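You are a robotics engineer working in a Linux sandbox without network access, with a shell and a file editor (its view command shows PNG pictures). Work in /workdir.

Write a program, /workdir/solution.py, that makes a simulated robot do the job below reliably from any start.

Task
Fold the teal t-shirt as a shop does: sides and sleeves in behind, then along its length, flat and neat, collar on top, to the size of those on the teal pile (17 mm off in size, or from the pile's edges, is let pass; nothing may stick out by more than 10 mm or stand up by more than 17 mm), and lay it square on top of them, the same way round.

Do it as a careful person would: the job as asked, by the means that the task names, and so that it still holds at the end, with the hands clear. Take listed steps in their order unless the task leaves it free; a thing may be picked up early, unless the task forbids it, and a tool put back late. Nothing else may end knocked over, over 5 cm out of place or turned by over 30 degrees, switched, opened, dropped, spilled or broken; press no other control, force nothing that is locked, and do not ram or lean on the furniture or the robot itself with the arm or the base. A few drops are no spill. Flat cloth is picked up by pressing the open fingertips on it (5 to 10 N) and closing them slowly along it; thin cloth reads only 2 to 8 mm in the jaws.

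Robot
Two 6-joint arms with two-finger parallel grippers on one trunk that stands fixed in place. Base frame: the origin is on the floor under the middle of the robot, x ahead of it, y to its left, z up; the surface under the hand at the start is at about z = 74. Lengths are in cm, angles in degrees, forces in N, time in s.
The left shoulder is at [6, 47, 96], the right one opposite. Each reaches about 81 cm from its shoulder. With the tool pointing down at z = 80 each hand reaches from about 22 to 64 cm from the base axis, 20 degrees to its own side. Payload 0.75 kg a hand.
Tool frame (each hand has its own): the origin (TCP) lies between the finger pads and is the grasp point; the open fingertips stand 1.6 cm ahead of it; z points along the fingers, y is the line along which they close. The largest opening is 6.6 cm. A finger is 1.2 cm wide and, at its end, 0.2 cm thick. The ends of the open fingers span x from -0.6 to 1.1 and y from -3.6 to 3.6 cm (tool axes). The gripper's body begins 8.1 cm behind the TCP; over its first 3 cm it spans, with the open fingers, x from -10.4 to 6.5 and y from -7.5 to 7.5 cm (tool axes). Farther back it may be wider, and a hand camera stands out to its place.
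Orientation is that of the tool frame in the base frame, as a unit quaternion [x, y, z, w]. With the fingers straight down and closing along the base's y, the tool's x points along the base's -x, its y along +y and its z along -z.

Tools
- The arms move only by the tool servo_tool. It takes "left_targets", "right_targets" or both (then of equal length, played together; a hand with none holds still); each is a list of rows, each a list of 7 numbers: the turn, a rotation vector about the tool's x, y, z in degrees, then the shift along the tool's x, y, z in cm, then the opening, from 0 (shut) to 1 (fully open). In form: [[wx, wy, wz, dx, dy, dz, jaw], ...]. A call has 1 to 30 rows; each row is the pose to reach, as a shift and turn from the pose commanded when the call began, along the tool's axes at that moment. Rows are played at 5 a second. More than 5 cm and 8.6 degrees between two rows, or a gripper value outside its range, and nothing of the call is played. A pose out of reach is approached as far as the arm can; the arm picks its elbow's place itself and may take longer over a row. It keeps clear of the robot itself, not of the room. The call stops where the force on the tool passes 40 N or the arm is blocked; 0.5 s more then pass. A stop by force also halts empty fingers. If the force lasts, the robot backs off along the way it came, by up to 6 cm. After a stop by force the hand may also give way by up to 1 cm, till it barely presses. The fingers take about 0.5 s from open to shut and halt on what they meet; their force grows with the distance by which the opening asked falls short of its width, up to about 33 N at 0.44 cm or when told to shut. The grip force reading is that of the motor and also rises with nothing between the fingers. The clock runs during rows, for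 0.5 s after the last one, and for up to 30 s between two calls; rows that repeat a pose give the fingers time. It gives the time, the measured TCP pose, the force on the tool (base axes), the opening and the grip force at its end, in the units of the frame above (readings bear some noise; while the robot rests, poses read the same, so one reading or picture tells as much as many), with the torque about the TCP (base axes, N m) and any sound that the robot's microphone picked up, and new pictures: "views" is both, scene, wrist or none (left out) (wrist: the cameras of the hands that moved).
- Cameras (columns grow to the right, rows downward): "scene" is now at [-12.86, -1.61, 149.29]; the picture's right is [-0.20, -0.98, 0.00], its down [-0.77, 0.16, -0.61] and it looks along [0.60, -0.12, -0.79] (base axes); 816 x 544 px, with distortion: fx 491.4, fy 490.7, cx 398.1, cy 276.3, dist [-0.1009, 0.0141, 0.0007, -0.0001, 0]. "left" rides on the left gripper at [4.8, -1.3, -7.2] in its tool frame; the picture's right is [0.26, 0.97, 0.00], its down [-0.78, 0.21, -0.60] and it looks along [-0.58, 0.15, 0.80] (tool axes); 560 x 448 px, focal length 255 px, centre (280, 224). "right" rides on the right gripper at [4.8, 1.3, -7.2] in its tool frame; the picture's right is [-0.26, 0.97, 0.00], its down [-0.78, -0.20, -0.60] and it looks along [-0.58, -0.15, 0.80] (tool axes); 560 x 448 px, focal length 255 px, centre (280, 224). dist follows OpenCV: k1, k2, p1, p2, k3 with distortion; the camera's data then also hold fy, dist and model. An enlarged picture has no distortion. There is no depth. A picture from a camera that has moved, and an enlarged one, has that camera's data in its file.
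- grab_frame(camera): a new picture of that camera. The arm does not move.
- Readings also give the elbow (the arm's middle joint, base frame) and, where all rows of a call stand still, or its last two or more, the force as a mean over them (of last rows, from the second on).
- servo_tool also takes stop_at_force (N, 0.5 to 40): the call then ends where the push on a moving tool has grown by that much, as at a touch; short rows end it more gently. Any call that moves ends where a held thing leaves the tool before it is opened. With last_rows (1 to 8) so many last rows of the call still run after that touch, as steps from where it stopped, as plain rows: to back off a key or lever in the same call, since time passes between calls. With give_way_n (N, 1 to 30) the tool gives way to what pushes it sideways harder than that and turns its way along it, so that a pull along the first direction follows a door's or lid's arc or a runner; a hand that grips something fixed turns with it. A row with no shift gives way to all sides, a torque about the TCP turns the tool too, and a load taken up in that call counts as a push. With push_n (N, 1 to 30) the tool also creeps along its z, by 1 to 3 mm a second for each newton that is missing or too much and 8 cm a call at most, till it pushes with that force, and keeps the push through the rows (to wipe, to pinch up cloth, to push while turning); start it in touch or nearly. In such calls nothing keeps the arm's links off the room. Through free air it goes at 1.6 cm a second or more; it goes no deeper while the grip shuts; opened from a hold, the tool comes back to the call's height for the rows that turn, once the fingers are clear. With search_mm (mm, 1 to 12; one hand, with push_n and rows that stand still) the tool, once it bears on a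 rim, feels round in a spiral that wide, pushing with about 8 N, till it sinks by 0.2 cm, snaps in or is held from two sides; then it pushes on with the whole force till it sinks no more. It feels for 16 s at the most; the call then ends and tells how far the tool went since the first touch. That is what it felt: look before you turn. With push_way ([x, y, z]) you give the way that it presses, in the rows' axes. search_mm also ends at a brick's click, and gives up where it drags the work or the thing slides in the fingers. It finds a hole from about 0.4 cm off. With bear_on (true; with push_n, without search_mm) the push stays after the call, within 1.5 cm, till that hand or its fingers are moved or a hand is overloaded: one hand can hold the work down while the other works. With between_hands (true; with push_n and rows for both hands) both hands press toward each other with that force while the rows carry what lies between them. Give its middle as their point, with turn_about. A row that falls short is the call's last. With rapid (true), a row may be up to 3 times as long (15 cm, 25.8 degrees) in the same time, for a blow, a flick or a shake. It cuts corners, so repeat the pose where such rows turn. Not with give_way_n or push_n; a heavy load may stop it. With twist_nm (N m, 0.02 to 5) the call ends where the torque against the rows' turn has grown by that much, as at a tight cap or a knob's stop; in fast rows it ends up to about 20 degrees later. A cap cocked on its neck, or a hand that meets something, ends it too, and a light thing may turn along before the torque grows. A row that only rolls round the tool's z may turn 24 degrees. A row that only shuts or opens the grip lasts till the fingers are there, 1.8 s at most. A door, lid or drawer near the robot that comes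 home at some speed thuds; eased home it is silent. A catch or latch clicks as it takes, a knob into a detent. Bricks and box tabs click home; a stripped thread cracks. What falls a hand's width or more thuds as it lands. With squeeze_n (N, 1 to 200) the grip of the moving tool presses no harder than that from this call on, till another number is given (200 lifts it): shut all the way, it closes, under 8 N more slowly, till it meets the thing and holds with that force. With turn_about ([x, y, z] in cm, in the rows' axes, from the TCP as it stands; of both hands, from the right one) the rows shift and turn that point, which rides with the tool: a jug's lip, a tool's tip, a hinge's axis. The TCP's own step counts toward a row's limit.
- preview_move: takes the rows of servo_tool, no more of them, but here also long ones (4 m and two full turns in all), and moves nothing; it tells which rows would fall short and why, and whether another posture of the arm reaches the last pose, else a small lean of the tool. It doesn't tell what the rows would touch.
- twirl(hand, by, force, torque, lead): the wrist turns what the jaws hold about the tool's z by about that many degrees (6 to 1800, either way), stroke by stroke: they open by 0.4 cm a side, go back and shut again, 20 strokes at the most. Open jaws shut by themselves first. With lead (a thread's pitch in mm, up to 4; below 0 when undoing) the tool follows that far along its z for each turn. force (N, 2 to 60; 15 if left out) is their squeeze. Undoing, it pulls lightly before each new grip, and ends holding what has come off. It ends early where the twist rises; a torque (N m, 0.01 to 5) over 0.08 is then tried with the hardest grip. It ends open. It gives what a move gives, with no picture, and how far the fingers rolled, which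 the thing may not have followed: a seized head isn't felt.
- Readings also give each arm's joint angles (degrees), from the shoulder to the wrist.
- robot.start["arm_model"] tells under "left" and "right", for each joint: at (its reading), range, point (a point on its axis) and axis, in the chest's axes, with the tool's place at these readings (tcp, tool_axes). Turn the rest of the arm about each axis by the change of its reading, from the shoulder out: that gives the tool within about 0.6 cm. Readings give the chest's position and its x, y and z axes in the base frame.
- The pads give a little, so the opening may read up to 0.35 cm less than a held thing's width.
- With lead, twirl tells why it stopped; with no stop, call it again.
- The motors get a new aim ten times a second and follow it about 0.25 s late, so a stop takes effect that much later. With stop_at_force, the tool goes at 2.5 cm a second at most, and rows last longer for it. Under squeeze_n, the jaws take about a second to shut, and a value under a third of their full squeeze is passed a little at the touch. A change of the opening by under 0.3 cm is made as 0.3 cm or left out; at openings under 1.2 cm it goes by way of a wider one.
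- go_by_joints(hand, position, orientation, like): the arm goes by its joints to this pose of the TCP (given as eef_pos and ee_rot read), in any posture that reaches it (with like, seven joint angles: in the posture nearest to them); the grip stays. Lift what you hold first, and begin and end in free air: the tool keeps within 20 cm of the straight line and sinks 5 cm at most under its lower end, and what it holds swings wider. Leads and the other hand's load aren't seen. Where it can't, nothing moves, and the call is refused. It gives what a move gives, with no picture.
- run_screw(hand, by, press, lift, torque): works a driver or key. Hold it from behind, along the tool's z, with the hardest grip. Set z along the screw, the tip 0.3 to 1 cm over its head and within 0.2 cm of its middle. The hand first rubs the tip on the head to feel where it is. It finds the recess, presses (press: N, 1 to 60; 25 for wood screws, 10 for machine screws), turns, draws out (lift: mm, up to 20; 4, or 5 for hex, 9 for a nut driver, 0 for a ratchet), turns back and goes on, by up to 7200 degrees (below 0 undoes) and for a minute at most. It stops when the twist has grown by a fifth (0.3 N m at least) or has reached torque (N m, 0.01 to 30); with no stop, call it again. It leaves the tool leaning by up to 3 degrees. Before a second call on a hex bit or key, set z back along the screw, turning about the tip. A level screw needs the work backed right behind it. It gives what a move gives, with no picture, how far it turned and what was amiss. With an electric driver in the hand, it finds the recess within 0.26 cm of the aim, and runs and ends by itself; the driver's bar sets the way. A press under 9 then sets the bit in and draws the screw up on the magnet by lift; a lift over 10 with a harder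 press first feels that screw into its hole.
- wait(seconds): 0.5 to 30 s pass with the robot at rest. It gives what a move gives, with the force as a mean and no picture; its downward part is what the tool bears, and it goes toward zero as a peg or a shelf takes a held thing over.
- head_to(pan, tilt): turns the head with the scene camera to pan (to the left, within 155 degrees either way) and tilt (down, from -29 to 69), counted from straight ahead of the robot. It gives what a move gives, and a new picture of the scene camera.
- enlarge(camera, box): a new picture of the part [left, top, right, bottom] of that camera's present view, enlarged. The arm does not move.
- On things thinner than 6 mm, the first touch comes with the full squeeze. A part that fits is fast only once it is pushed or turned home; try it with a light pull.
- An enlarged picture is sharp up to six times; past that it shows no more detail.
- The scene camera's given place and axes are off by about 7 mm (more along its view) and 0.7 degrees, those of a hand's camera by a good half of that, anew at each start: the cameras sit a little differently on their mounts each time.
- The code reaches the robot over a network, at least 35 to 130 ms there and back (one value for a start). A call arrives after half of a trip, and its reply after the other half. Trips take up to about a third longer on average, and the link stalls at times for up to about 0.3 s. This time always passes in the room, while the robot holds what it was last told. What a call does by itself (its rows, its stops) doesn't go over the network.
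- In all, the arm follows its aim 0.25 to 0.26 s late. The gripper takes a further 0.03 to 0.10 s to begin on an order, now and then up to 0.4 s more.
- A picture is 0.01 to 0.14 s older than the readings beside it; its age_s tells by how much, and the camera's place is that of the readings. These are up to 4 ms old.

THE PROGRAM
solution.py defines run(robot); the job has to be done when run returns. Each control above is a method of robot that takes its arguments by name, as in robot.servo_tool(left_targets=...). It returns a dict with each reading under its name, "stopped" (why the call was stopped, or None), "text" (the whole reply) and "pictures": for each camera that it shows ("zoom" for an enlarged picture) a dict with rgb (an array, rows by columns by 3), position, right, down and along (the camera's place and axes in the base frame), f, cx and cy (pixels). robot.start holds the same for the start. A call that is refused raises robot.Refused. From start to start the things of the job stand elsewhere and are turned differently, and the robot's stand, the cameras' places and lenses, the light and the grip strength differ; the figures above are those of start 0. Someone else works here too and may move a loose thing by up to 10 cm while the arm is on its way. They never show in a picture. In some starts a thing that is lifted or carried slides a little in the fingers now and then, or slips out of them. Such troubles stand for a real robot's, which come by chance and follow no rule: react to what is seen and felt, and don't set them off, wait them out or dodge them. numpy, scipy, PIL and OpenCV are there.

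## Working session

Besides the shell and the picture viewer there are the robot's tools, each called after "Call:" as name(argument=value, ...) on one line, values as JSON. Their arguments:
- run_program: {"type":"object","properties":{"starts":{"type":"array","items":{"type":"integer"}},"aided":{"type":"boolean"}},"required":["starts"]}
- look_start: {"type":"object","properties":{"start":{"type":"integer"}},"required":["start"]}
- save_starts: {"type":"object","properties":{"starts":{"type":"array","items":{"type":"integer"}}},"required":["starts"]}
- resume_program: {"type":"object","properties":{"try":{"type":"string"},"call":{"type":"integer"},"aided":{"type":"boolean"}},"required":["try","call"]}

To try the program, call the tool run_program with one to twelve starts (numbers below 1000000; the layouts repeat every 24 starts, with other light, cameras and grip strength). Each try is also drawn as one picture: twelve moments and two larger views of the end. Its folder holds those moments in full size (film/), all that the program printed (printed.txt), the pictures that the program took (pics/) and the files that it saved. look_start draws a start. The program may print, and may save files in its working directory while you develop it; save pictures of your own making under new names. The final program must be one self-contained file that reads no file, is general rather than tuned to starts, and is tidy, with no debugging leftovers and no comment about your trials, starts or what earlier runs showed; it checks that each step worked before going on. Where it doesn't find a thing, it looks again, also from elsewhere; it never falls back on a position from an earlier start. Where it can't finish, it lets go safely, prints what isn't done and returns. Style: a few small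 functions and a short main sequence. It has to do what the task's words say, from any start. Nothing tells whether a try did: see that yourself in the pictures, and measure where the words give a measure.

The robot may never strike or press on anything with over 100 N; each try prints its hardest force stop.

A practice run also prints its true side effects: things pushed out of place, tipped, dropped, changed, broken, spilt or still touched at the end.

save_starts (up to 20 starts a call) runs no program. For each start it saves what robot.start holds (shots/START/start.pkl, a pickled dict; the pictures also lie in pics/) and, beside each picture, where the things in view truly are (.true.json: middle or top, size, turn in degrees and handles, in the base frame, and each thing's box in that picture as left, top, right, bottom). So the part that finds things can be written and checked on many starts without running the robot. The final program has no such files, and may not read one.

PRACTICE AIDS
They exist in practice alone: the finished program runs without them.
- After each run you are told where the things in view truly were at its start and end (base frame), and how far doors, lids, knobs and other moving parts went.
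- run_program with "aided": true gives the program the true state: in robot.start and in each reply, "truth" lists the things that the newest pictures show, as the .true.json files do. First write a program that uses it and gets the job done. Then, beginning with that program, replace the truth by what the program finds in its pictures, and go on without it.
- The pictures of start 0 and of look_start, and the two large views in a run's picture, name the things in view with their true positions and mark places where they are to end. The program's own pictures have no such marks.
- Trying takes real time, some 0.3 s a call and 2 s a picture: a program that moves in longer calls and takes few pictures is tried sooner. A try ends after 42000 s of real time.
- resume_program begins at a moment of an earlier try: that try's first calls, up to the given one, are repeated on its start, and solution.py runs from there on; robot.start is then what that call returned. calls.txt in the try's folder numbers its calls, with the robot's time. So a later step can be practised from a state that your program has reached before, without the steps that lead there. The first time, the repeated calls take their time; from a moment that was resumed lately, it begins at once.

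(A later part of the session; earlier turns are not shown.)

View /workdir/tmp/m0.jpg

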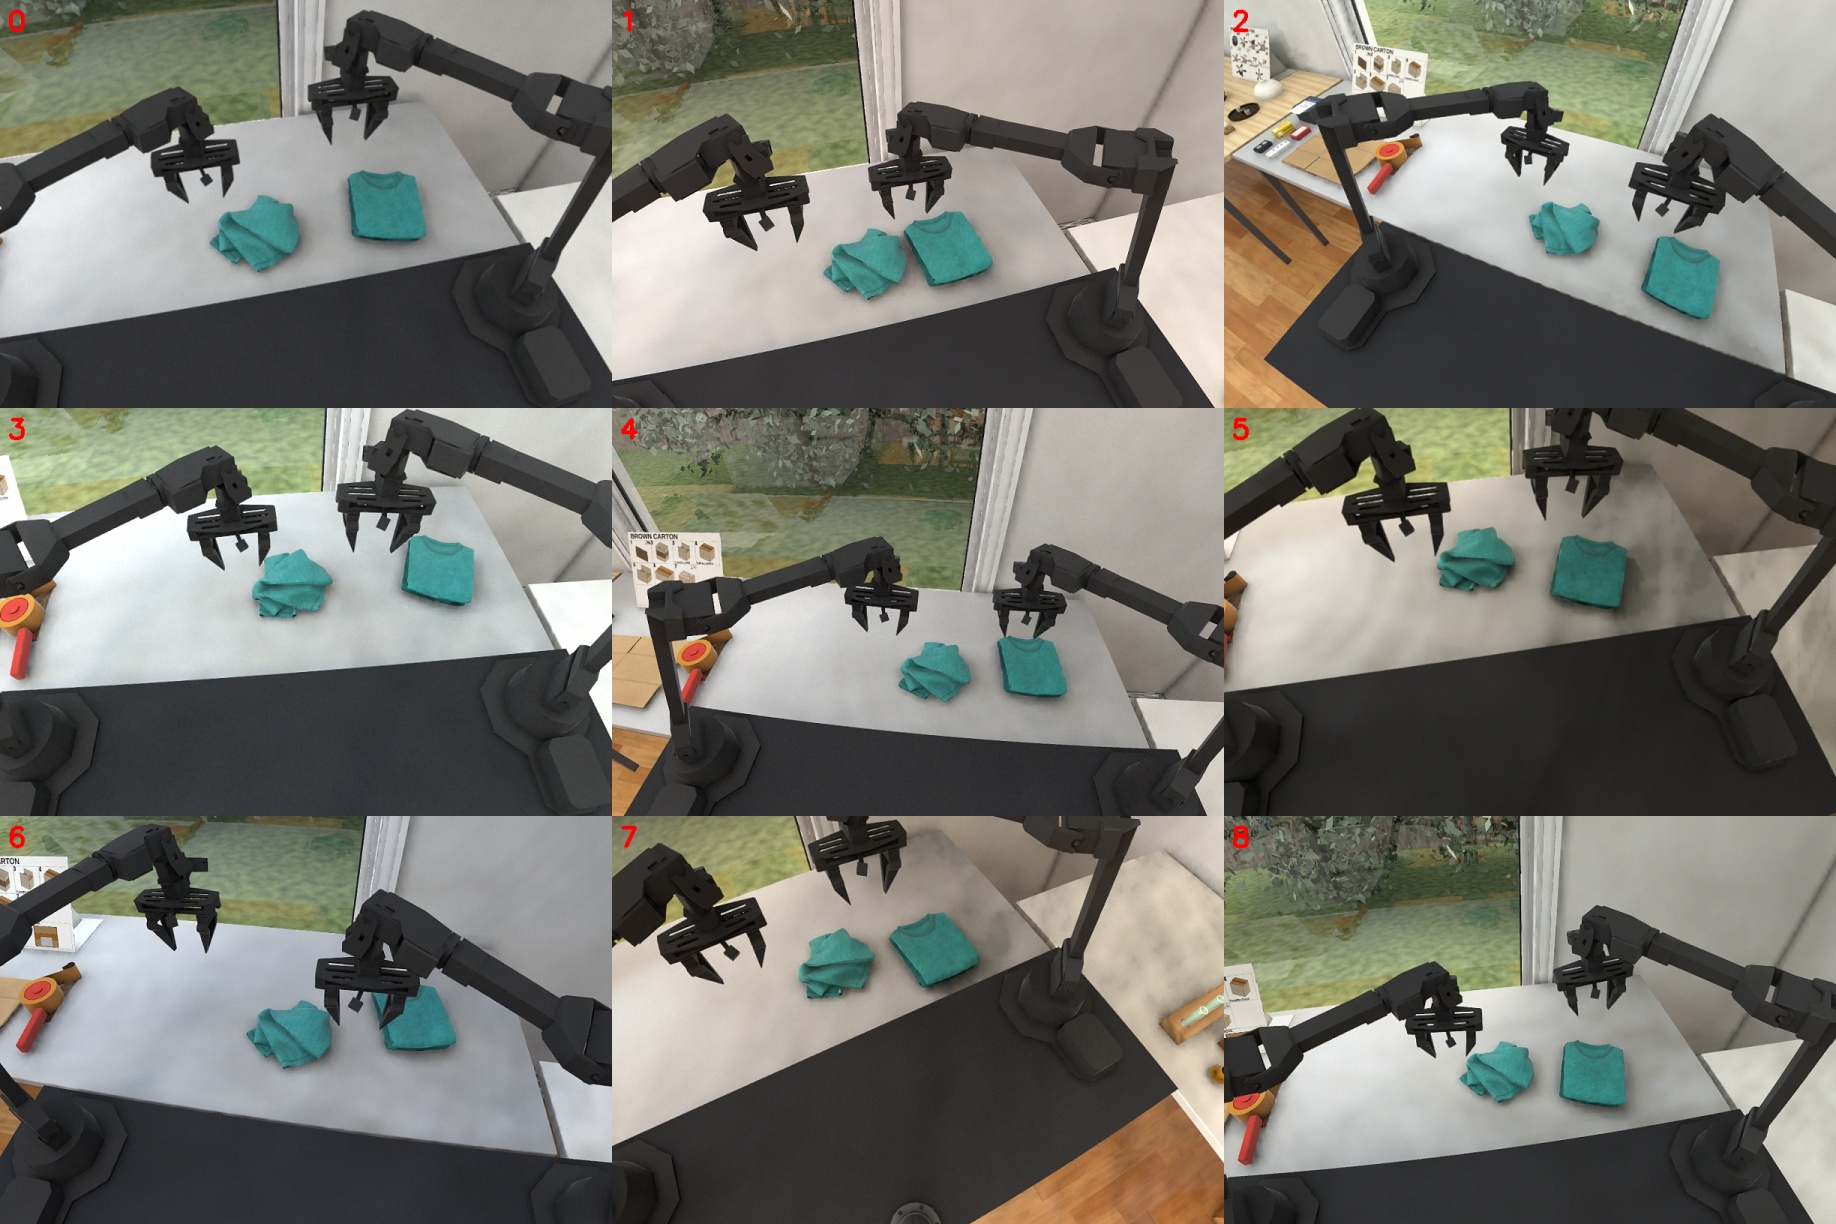

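View /workdir/tmp/m1.jpg

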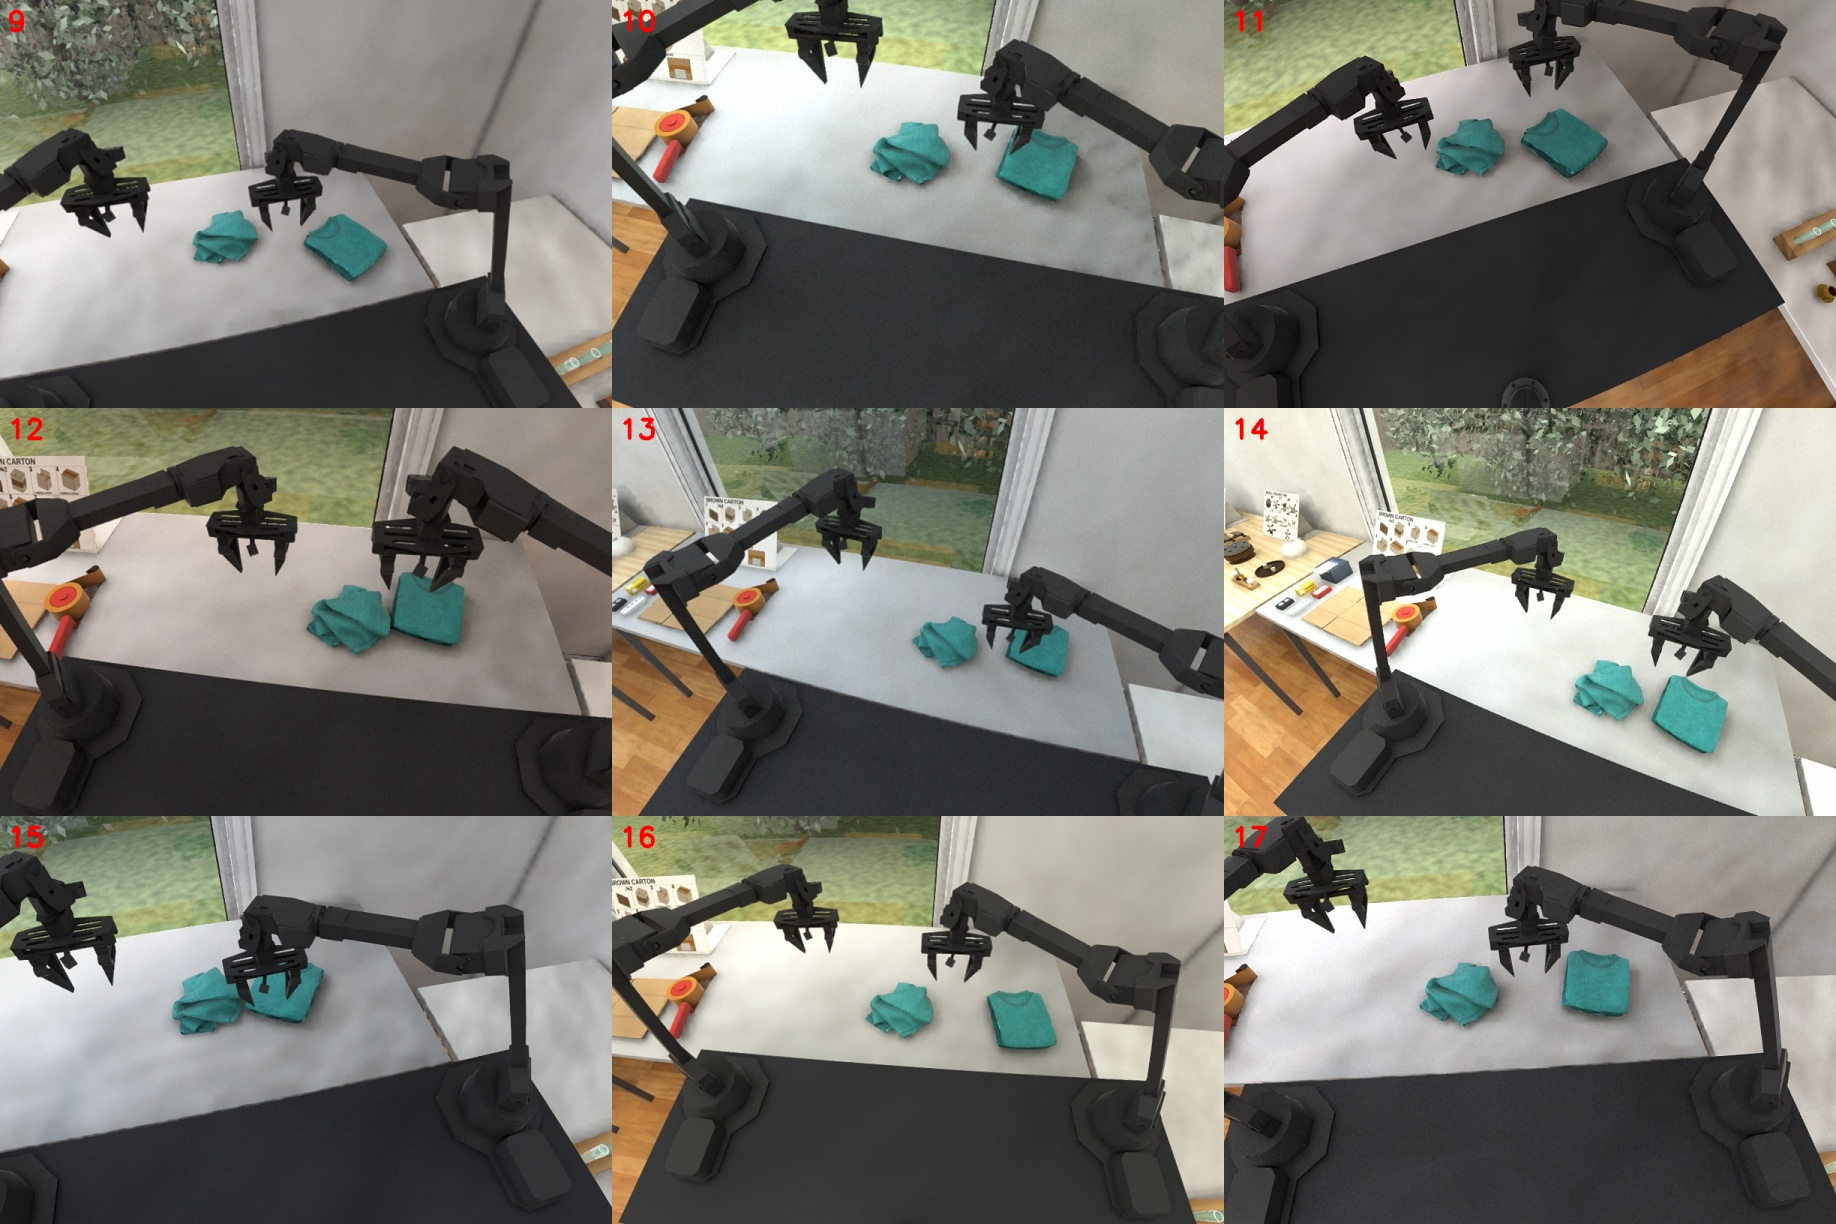

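View /workdir/tmp/m2.jpg

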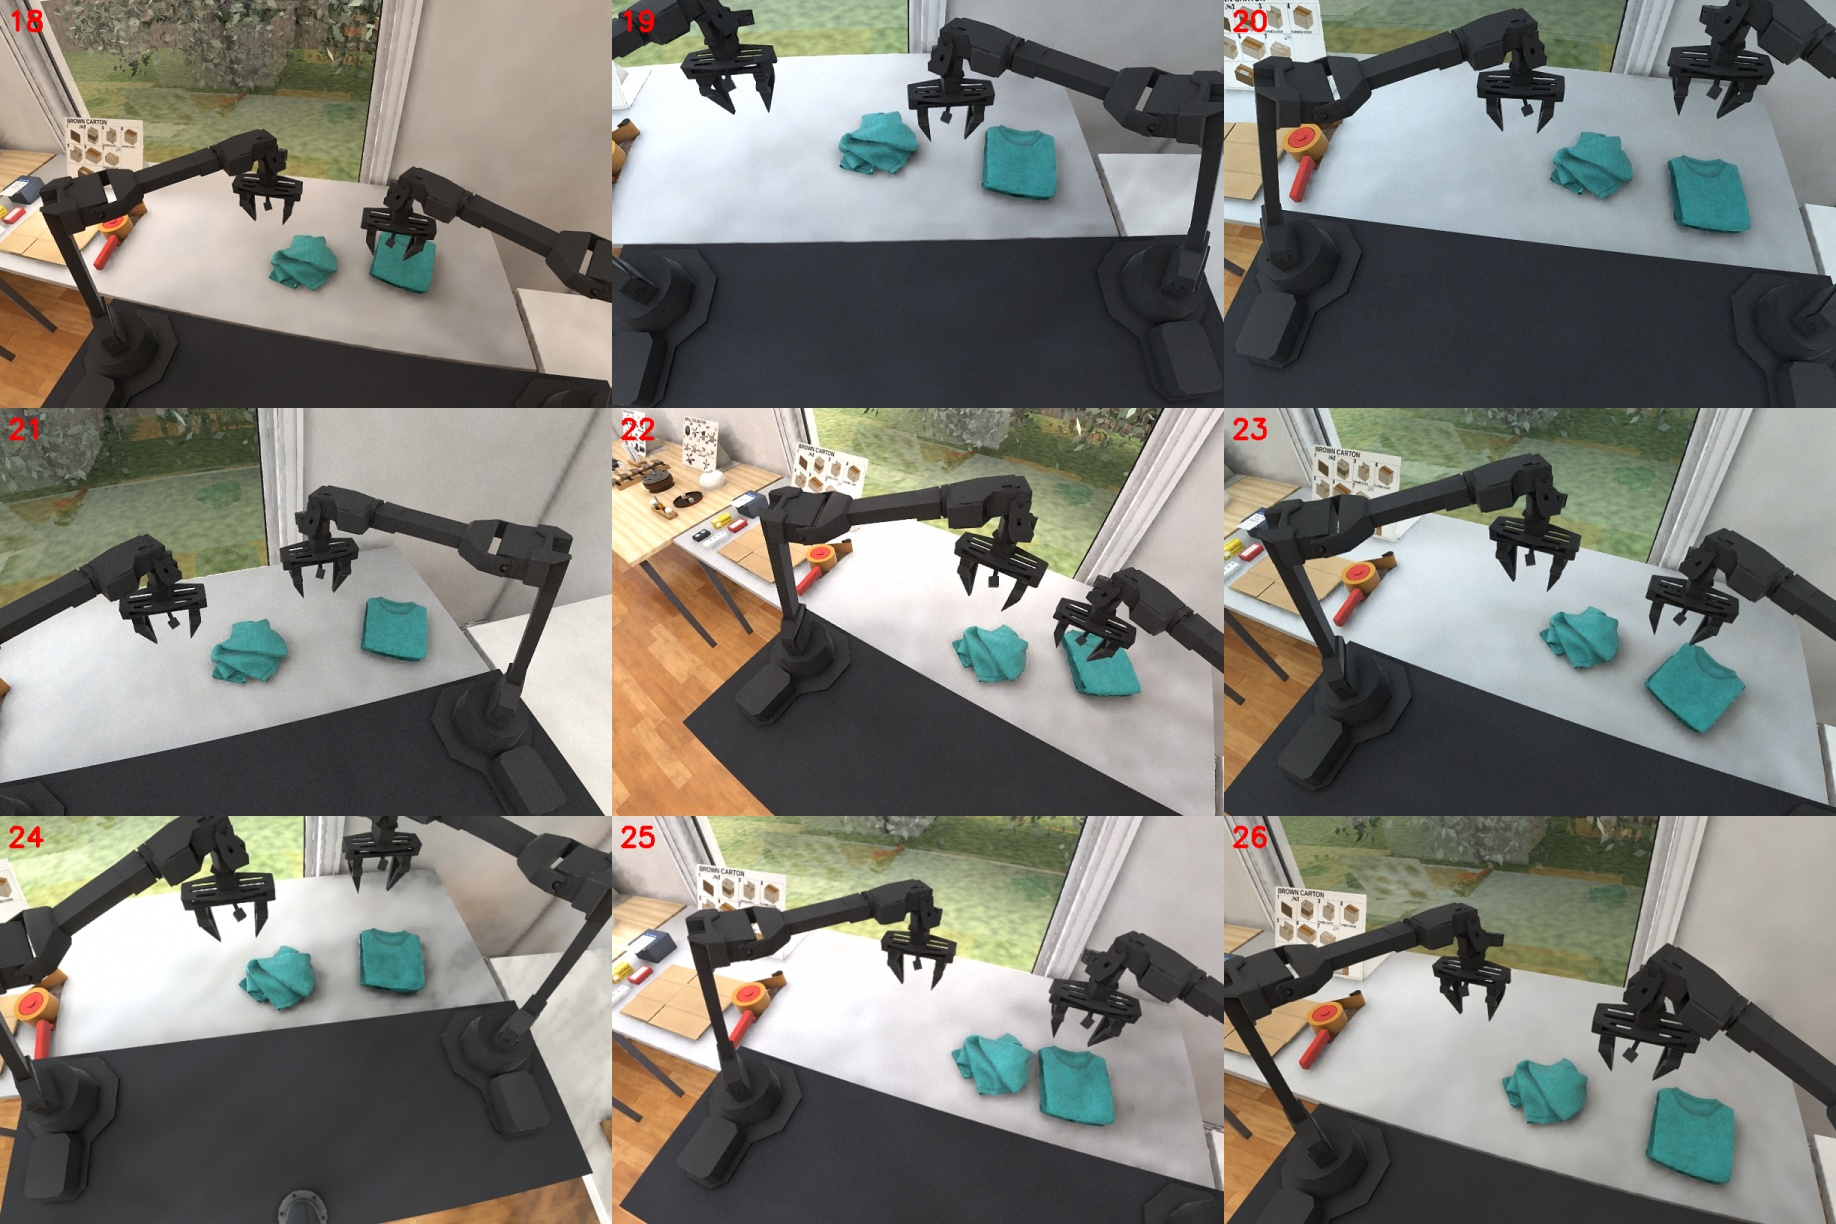

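```bash
cd /workdir; cat > tmp/top.py <<'E'
import pickle,json,numpy as np,cv2,sys
def proj(p,P):
    d=P-p['position']; x=d@p['right']; y=d@p['down']; z=d@p['along']
    x=x/z;y=y/z
    if 'dist' in p:
        k1,k2,p1,p2,k3=p['dist']; r=x*x+y*y; g=1+k1*r+k2*r*r+k3*r**3
        x,y=x*g+2*p1*x*y+p2*(r+2*x*x),y*g+p1*(r+2*y*y)+2*p2*x*y
    return np.stack([p['f']*x+p['cx'],p.get('fy',p['f'])*y+p['cy']],-1)
ims=[]
for i in [0,2,3,6,7,9,10,12,14,15,20,22]:
    s=pickle.load(open(f'shots/{i}/start.pkl','rb')); p=s['pictures']['scene']
    S=3
    xs=110-np.arange(110*S)/S; ys=90-np.arange(170*S)/S
    X,Y=np.meshgrid(xs,ys,indexing='ij')
    uv=proj(p,np.stack([X,Y,0*X+74],-1)).astype('f4')
    im=cv2.remap(p['rgb'][:,:,::-1],uv[...,0],uv[...,1],1)
    for x in range(0,110,20): cv2.line(im,(0,(110-x)*S),(600,(110-x)*S),(255,200,0),1); cv2.putText(im,str(x),(0,(110-x)*S),0,.4,(0,0,255))
    for y in range(-80,90,20): cv2.line(im,((90-y)*S,0),((90-y)*S,600),(255,200,0),1); cv2.putText(im,str(y),((90-y)*S,12),0,.4,(0,0,255))
    for y in(47,-47):
        for r in (59,70): cv2.circle(im,((90-y)*S,104*S),r*S,(0,0,255),1)
    cv2.putText(im,str(i),(10,50),0,1,(0,0,255),2)
    ims.append(im)
cv2.imwrite('tmp/a.jpg',np.vstack([np.hstack(ims[j*3:j*3+3]) for j in range(4)]))
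E
python3 tmp/top.py
```

```text
(no output)
```

View /workdir/tmp/a.jpg

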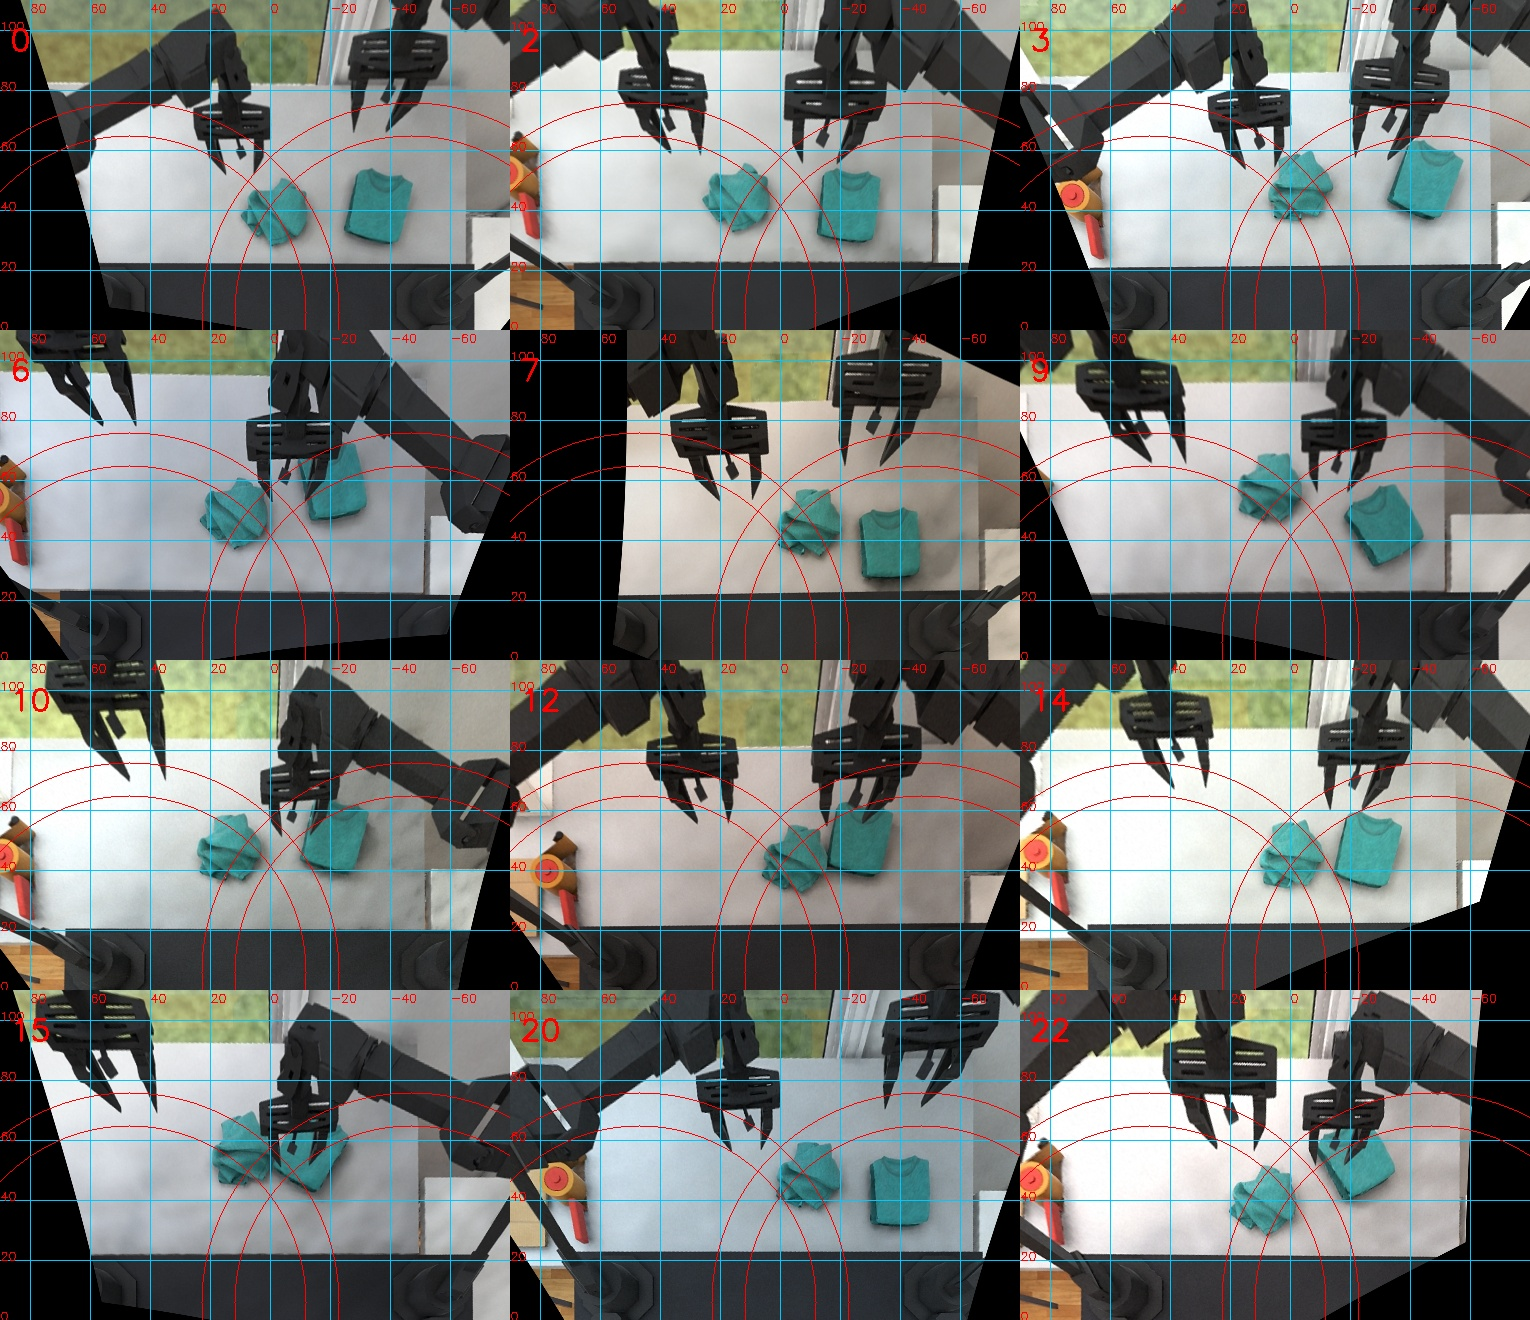

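```bash
cd /workdir; mkdir -p dev; cat > dev/lib0.py <<'E'
import numpy as np, cv2, time
from scipy.spatial.transform import Rotation as Rot, Slerp
SH={'left':np.array([6,47,96.]),'right':np.array([6,-47,96.])}
DOWN=np.diag([-1.,1,-1])
def rz(a): return Rot.from_euler('z',a,degrees=True).as_matrix()
def ry(a): return Rot.from_euler('y',a,degrees=True).as_matrix()
def rx(a): return Rot.from_euler('x',a,degrees=True).as_matrix()
def ori(yaw,tilt=0,roll=0):
    return rz(yaw)@ry(-tilt)@DOWN@rz(roll)
def bearing(h,p):
    d=np.array(p[:2])-SH[h][:2]; return np.degrees(np.arctan2(d[1],d[0]))
class Bot:
    def __init__(s,robot):
        s.r=robot; s.last=robot.start; s.cmd={}; s.jaw={}
        for h in SH: s.sync(h); s.jaw[h]=1. if s.last[h+'_opening']>1.5 else 0.
    def pose(s,h): return np.array(s.last[h+'_eef_pos']),Rot.from_quat(s.last[h+'_ee_rot']).as_matrix()
    def sync(s,h): s.cmd[h]=s.pose(h)
    def go(s,step=4.,hold=0,verbose=False,**kw):
        goals={h:kw.pop(h) for h in SH if h in kw}
        n=1
        for h,g in goals.items():
            p,R=s.cmd[h]; n=max(n,np.linalg.norm(g[0]-p)/step,np.degrees(Rot.from_matrix(R.T@g[1]).magnitude())/8)
        n=int(np.ceil(n)); paths={}
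        for h,g in goals.items():
            p,R=s.cmd[h]; w=Rot.from_matrix(R.T@g[1]).as_rotvec(); j=g[2] if len(g)>2 else s.jaw[h]
            paths[h]=[(p+(np.array(g[0])-p)*t,R@Rot.from_rotvec(w*t).as_matrix(),s.jaw[h]+(j-s.jaw[h])*t) for t in list(np.arange(1,n+1)/n)+[1]*hold]
        return s.play(paths,verbose,**kw)
    def play(s,paths,verbose=False,**kw):
        n=len(next(iter(paths.values())))
        for i in range(0,n,30):
            a={}
            for h,pa in paths.items():
                p,R=s.cmd[h]
                a[h+'_targets']=[[*map(float,np.degrees(Rot.from_matrix(R.T@Q).as_rotvec())),*map(float,R.T@(q-p)),float(np.clip(j,0,1))] for q,Q,j in pa[i:i+30]]
            s.last=s.r.servo_tool(**a,**kw)
            for h,pa in paths.items():
                q,Q,j=pa[i:i+30][-1]; s.cmd[h]=(np.array(q,float),Q); s.jaw[h]=j
            if verbose: print(s.last['text'])
            if s.last['stopped']:
                print('STOP',s.last['stopped'])
                for h in paths: s.sync(h)
                break
        return s.last
    def show(s,h,tag=''):
        l=s.last; p,R=s.pose(h)
        print(tag,h,'t',l['time'],'cmd',s.cmd[h][0].round(1),'at',p,'rot err',np.degrees(Rot.from_matrix(s.cmd[h][1].T@R).as_rotvec()).round(1),'F',l[h+'_ft_force'],'open',l[h+'_opening'],l[h+'_gripper_force'],flush=True)
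def proj(p,P):
    d=np.asarray(P,float)-p['position']; x=d@p['right']; y=d@p['down']; z=d@p['along']
    x=x/z;y=y/z
    if 'dist' in p:
        k1,k2,p1,p2,k3=p['dist']; r=x*x+y*y; g=1+k1*r+k2*r*r+k3*r**3
        x,y=x*g+2*p1*x*y+p2*(r+2*x*x),y*g+p1*(r+2*y*y)+2*p2*x*y
    return np.stack([p['f']*x+p['cx'],p.get('fy',p['f'])*y+p['cy']],-1)
def shirt(rep):
    for t in rep.get('truth',[]):
        if t['name']=='teal t-shirt': return t
E
cat > solution.py <<'E'
import sys,os; sys.path.insert(0,'/workdir/dev')
print(os.getcwd(), os.listdir('.'), os.path.exists('/workdir/dev/lib0.py'))
from lib0 import *
def run(robot):
    t0=time.time()
    b=Bot(robot); print(robot.start.get('truth'))
    b.go(left=(np.array([25,62,105.]),ori(20)),right=(np.array([25,-55,105.]),ori(-20)),verbose=True)
    print('T',time.time()-t0)
    r=robot.head_to(pan=5,tilt=52); print(r['text']); sc=r['pictures']['scene']; print('T',time.time()-t0)
    c=np.array(shirt(r)['centre']); u,v=proj(sc,c)
    r=robot.enlarge(camera='scene',box=[u-90,v-70,u+90,v+70]); print(r['text'],{k:(v if k!='rgb' else v.shape) for k,v in r['pictures']['zoom'].items()}); print('T',time.time()-t0)
    p=np.array([c[0],c[1],86]); R=ori(bearing('left',p),20)
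    b.go(left=(p,R)); b.show('left')
    b.go(left=(p-[0,0,12],R),step=1,stop_at_force=8,verbose=True); b.show('left')
    p=b.cmd['left'][0]
    b.play({'left':[(p,R,j) for j in np.linspace(1,0,10)]+[(p,R,0)]*3},verbose=True,push_n=7); b.sync('left'); print('T',time.time()-t0)
    p=np.array([40,15,125]); b.go(left=(p,ori(bearing('left',p),60)),views='both',verbose=True); b.show('left'); print('T',time.time()-t0)
    r=robot.head_to(pan=15,tilt=40); print(shirt(r))
    print(robot.preview_move(left_targets=[[0,0,0,0,0,40,0]])['text'])
E
```

```text
(no output)
```

Call:
run_program(starts=[0], aided=true)

```text
start 0: the program ran to its end; ended at 28 s after 9 calls; force stops 0; side effects: te tee is still touched; picture: runs/004_start0/film.png
truly, at the start (base frame, cm): teal t-shirt middle [38.5, -2.7, 76.2], its own corners (two of the hem, then the upper outer ends) [[32.9, -3.0, 74.3], [39.1, -2.3, 74.2], [39.3, -9.7, 74.1], [38.6, 9.6, 74.1]], the middle of its top edge [44.0, -1.1, 74.2], 22% lying open; folded teal t-shirt middle [39.9, -35.2, 77.1], turned -103.0 degrees; folded teal t-shirt middle [40.9, -35.3, 75.0], turned -106.0 degrees
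truly, at the end (base frame, cm): teal t-shirt middle [42.6, 12.2, 116.5], its own corners (two of the hem, then the upper outer ends) [[43.0, 11.5, 112.1], [44.4, 8.0, 112.0], [43.7, 4.6, 108.9], [41.9, 15.0, 105.6]], the middle of its top edge [48.1, 10.0, 111.8], 15% lying open; folded teal t-shirt middle [39.9, -35.2, 77.1], turned -103.0 degrees; folded teal t-shirt middle [40.9, -35.3, 75.0], turned -106.0 degrees
truly, parts that move: brown carton right bottom flap turns from 90 (shut) to 0 (open) degrees: -0 at the start, -0 to -0 on the way, -0 at the end; brown carton right wall turns from 90 (shut) to 0 (open) degrees: 2 at the start, 2 to 2 on the way, 2 at the end; brown carton back bottom flap turns from 90 (shut) to 0 (open) degrees: 0 at the start, 0 to 0 on the way, 0 at the end; brown carton back wall turns from 90 (shut) to 0 (open) degrees: 178 at the start, 178 to 178 on the way, 178 at the end; brown carton back top flap turns from 90 (shut) to 0 (open) degrees: 0 at the start, 0 to 0 on the way, 0 at the end
 tool changed by as much as was asked; the commanded pose now lies on the row's line, as far along as the tool got
 left t 14.2 cmd [38.9 -3.2 77.4] at [38.86 -3.17 77.37] rot err [0. 0. 0.] F [0.2, -0.8, 4.8] open 6.59 0.0
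time: 23.7
left_eef_pos: [39.37, -4.44, 77.01]
left_ee_rot: [0.468, 0.863, -0.091, 0.166]
left_ft_force: [-4.1, 3.6, 8.9]
left_mean force: [-3.83, 4.95, 8.47]
left_ft_torque: [0.1, 0.16, 0.03]
left_opening: 0.82
left_gripper_force: 29.9
left_joint angles: [57.0, 52.4, 0.0, 65.5, 0.1, 40.4, 0.0]
left_elbow: [20.9, 24.0, 109.62]
right_eef_pos: [25.07, -54.96, 104.66]
right_ee_rot: [0.175, 0.985, 0.008, -0.005]
right_ft_force: [0.3, -0.9, -0.1]
right_mean force: [-0.13, -0.49, 0.0]
right_ft_torque: [0.04, -0.03, -0.01]
right_opening: 6.59
right_gripper_force: 0.0
right_joint angles: [-23.5, -28.5, 0.0, 119.6, 0.8, 89.7, -3.4]
right_elbow: [-2.3, -43.4, 125.21]
left joints allow a turn about the tool's z of: [170.0, -170.0]
chest position: [-0.02, -0.0, 95.99]
chest axes: [[1.0, 0.0, 0.0001], [0.0, 1.0, 0.0], [-0.0001, 0.0, 1.0]]
head pan, tilt: [5.0, 52.1]
T 359.9316861629486
time: 26.9
left_eef_pos: [40.76, 14.0, 122.34]
left_ee_rot: [0.326, 0.818, -0.171, 0.442]
left_ft_force: [0.5, -1.2, -3.2]
left_ft_torque: [-0.03, -0.07, -0.05]
left_opening: 0.78
left_gripper_force: 29.0
left_joint angles: [43.8, -7.4, 0.0, 84.2, -1.1, 46.6, 0.6]
left_elbow: [7.51, 45.6, 126.52]
right_eef_pos: [25.07, -54.96, 104.66]
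right_ee_rot: [0.174, 0.985, 0.008, -0.005]
right_ft_force: [-0.4, 0.0, -0.5]
right_ft_torque: [0.01, -0.01, 0.02]
right_opening: 6.59
right_gripper_force: 0.0
right_joint angles: [-23.4, -28.5, 0.0, 119.5, 0.8, 89.7, -3.4]
right_elbow: [-2.3, -43.4, 125.21]
left joints allow a turn about the tool's z of: [170.0, -170.0]
chest position: [-0.01, -0.0, 95.99]
chest axes: [[1.0, 0.0, 0.0], [0.0, 1.0, 0.0], [0.0, 0.0, 1.0]]
head pan, tilt: [5.0, 52.1]
 left t 26.9 cmd [ 40.  15. 125.] at [ 40.76  14.   122.34] rot err [-0.3  3.4  0.4] F [0.5, -1.2, -3.2] open 0.78 29.0
T 430.7418260574341
{'name': 'teal t-shirt', 'centre': [42.6, 12.2, 116.5], 'corners': [[34.6, 16.4, 115.0], [37.7, 4.9, 115.3], [52.8, 7.3, 113.2], [44.0, 20.4, 114.3]], 'top_z': 124.4, 'own_corners': [[43.0, 11.6, 112.1], [44.5, 8.1, 111.9], [43.8, 5.0, 108.8], [42.0, 15.1, 105.6]], 'lies_open': 0.14, 'neck': [48.2, 10.2, 111.8]}
left hand would fall short: row 1 (row 1: the arm is stretched; short by 9.9 cm and 0.0 degrees; no clear posture reaches the last pose from here)
```

```bash
cd /workdir; ls -R runs/004_start0; cat runs/004_start0/calls.txt | cut -c1-250; grep -v -E "^(right_|chest|head|left_(ee|ft_t|joint|elbow))" runs/004_start0/printed.txt | cut -c1-400 | head -50
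```

```text
runs/004_start0:
calls.txt
film
film.png
pics
printed.txt
solution.py

runs/004_start0/film:
00_0s.png
01_5s.png
02_5s.png
03_14s.png
04_14s.png
05_24s.png
06_24s.png
07_27s.png
08_27s.png
09_28s.png
10_28s.png
11_28s.png

runs/004_start0/pics:
000_left.json
000_left.png
000_right.json
000_right.png
000_scene.json
000_scene.png
002_scene.json
002_scene.png
003_zoom.json
003_zoom.png
009_left.json
009_left.png
009_scene.json
009_scene.png
010_scene.json
010_scene.png
1 3.6 s servo_tool
2 4.8 s head_to
3 4.9 s enlarge
4 9.1 s servo_tool
5 14.2 s servo_tool
6 23.7 s servo_tool
7 26.9 s servo_tool
8 28.1 s head_to
9 28.2 s preview_move
/workdir/runs/004_start0 ['.link', 'solution.py', 'printed.txt', 'pics'] True
[{'name': 'teal t-shirt', 'centre': [38.5, -2.7, 76.2], 'corners': [[27.5, -0.2, 75.5], [35.3, -11.7, 75.6], [49.5, -3.7, 75.0], [37.6, 10.2, 74.5]], 'top_z': 80.5, 'own_corners': [[32.9, -3.0, 74.3], [39.1, -2.3, 74.2], [39.3, -9.7, 74.1], [38.6, 9.6, 74.1]], 'lies_open': 0.22, 'neck': [44.0, -1.1, 74.2]}, {'name': 'folded teal t-shirt', 'centre': [39.9, -35.2, 77.1], 'size': [18.9, 22.9, 2.1], '
time: 3.6
left_ft_force: [-3.5, -1.8, -2.4]
left_opening: 6.59
left_gripper_force: 0.2
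left joints allow a turn about the tool's z of: [150.0, -190.0]
right joints allow a turn about the tool's z of: [170.0, -170.0]
T 6.272092580795288
time: 4.8
left_ft_force: [-1.9, -2.3, -1.2]
left_opening: 6.59
left_gripper_force: 0.1
T 9.325181484222412
3.82 times; it has an f, cx and cy of its own {'position': array([-12.73,   0.7 , 149.29]), 'right': array([ 0.0873, -0.9962,  0.    ]), 'down': array([-0.7857, -0.0688, -0.6147]), 'along': array([ 0.6124,  0.0536, -0.7887]), 'f': 1879.5, 'cx': 239.4, 'cy': 165.7, 'age_s': 0.035, 'rgb': (542, 816, 3)}
T 10.469113826751709
 left t 9.1 cmd [38.5 -2.7 86. ] at [38.46 -2.31 86.59] rot err [-0.2 -0.3 -0.5] F [-4.2, 6.9, -0.4] open 6.59 0.1
time: 14.2
left_ft_force: [0.2, -0.8, 4.8]
left_opening: 6.59
left_gripper_force: 0.0
left joints allow a turn about the tool's z of: [170.0, -170.0]
stopped in row 12 (left hand): the force on the tool changed by as much as was asked; the commanded pose now lies on the row's line, as far along as the tool got
STOP stopped in row 12 (left hand): the force on the tool changed by as much as was asked; the commanded pose now lies on the row's line, as far along as the tool got
 left t 14.2 cmd [38.9 -3.2 77.4] at [38.86 -3.17 77.37] rot err [0. 0. 0.] F [0.2, -0.8, 4.8] open 6.59 0.0
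time: 23.7
left_ft_force: [-4.1, 3.6, 8.9]
left_mean force: [-3.83, 4.95, 8.47]
left_opening: 0.82
left_gripper_force: 29.9
left joints allow a turn about the tool's z of: [170.0, -170.0]
T 359.9316861629486
time: 26.9
left_ft_force: [0.5, -1.2, -3.2]
left_opening: 0.78
left_gripper_force: 29.0
left joints allow a turn about the tool's z of: [170.0, -170.0]
 left t 26.9 cmd [ 40.  15. 125.] at [ 40.76  14.   122.34] rot err [-0.3  3.4  0.4] F [0.5, -1.2, -3.2] open 0.78 29.0
T 430.7418260574341
{'name': 'teal t-shirt', 'centre': [42.6, 12.2, 116.5], 'corners': [[34.6, 16.4, 115.0], [37.7, 4.9, 115.3], [52.8, 7.3, 113.2], [44.0, 20.4, 114.3]], 'top_z': 124.4, 'own_corners': [[43.0, 11.6, 112.1], [44.5, 8.1, 111.9], [43.8, 5.0, 108.8], [42.0, 15.1, 105.6]], 'lies_open': 0.14, 'neck': [48.2, 10.2, 111.8]}
left hand would fall short: row 1 (row 1: the arm is stretched; short by 9.9 cm and 0.0 degrees; no clear posture reaches the last pose from here)
```

View /workdir/runs/004_start0/film.png

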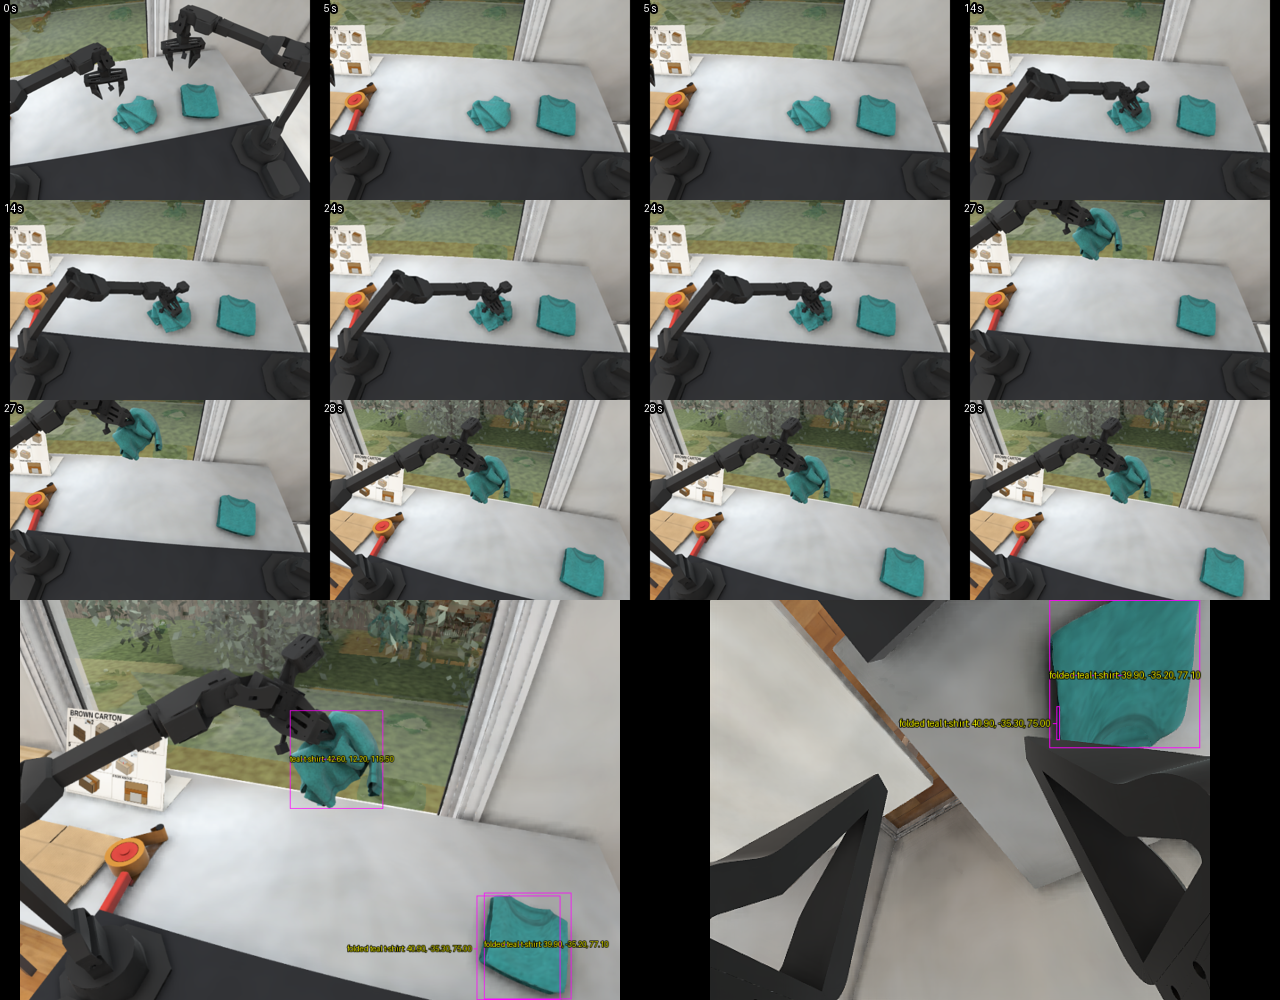

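View /workdir/runs/004_start0/pics/003_zoom.png

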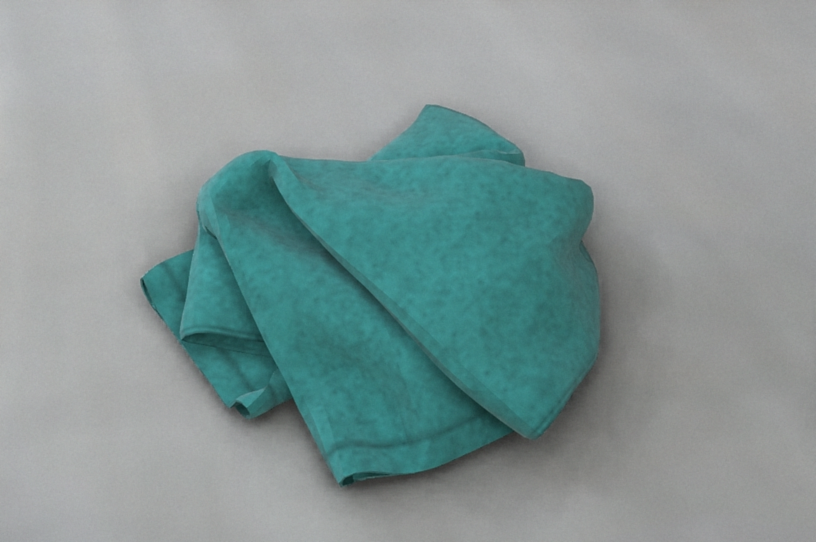

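View /workdir/runs/004_start0/pics/009_left.png

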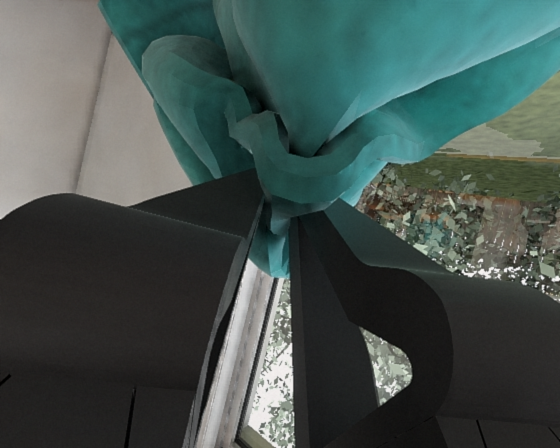

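```bash
which gcc g++ cc clang rustc go tcc; python3 --version; python3 -c "
import importlib
for m in ['numba','torch','sklearn','skimage','matplotlib','mujoco','jax','cffi']:
    print(m, importlib.util.find_spec(m) is not None)
"; lscpu | grep -E "Model name|Flags" | cut -c1-600
```

```text
Python 3.13.15which: no gcc in (/usr/local/sbin:/usr/local/bin:/usr/sbin:/usr/bin:/sbin:/bin)
which: no g++ in (/usr/local/sbin:/usr/local/bin:/usr/sbin:/usr/bin:/sbin:/bin)
which: no cc in (/usr/local/sbin:/usr/local/bin:/usr/sbin:/usr/bin:/sbin:/bin)
which: no clang in (/usr/local/sbin:/usr/local/bin:/usr/sbin:/usr/bin:/sbin:/bin)
which: no rustc in (/usr/local/sbin:/usr/local/bin:/usr/sbin:/usr/bin:/sbin:/bin)
which: no go in (/usr/local/sbin:/usr/local/bin:/usr/sbin:/usr/bin:/sbin:/bin)
which: no tcc in (/usr/local/sbin:/usr/local/bin:/usr/sbin:/usr/bin:/sbin:/bin)
Traceback (most recent call last):
  File "<string>", line 4, in <module>
    print(m, importlib.util.find_spec(m) is not None)
             ^^^^^^^^^^^^^^
AttributeError: module 'importlib' has no attribute 'util'
bash: lscpu: command not found
```

```bash
cd /workdir; cat > solution.py <<'E'
import sys,os; sys.path.insert(0,'/workdir/dev')
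from lib0 import *
def run(robot):
    t0=time.time(); st=int(os.getcwd().split('start')[-1]); print('wall',t0)
    b=Bot(robot)
    b.go(left=(np.array([25,62,105.]),ori(20)),right=(np.array([25,-55,105.]),ori(-20)))
    r=robot.head_to(pan=5,tilt=52)
    p=np.array({0:[40,35,79.],24:[60,20,79.],48:[30,30,79],72:[55,45,79]}[st]); R=ori(bearing('left',p),{0:0,24:20,48:0,72:10}[st])
    b.go(left=(p+[0,0,6],R,.5)); b.go(left=(p,R),step=2); b.show('left')
    for z in [77,76.3,75.8,75.3,74.8,74.3,73.8,73.3]:
        p=np.array([p[0],p[1],z]); b.go(left=(p,R),hold=2); b.show('left'); print('   mean',b.last.get('left_mean force'))
    b.go(left=(p+[0,0,10],R)); print('T',time.time()-t0)
    p=np.array({0:[36.8,8.2,74.8],24:[29,-1,74.8],48:[48,-3.5,74.8],72:[35.5,6,74.8]}[st]); R=ori(bearing('left',p),{0:0,24:0,48:25,72:0}[st],{0:0,24:0,48:0,72:90}[st])
    b.go(left=(p+[0,0,10],R,.5),hold=1,views='both'); b.show('left'); print('T',time.time()-t0)
    b.play({'left':[(p+[0,0,d],R,.5) for d in (6,3,1.5,.5,0)]+[(p,R,j) for j in (.4,.3,.2,.1,0,0)]},views='both'); b.show('left');print('T',time.time()-t0)
    q=np.array([42,18,135]); b.go(left=(q,ori(bearing('left',q),65)),step=4.9,hold=3,views='both'); b.show('left'); print('T',time.time()-t0)
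    r=robot.head_to(pan=15,tilt=32); print(shirt(r)); print('T',time.time()-t0,time.time())
E
```

```text
(no output)
```

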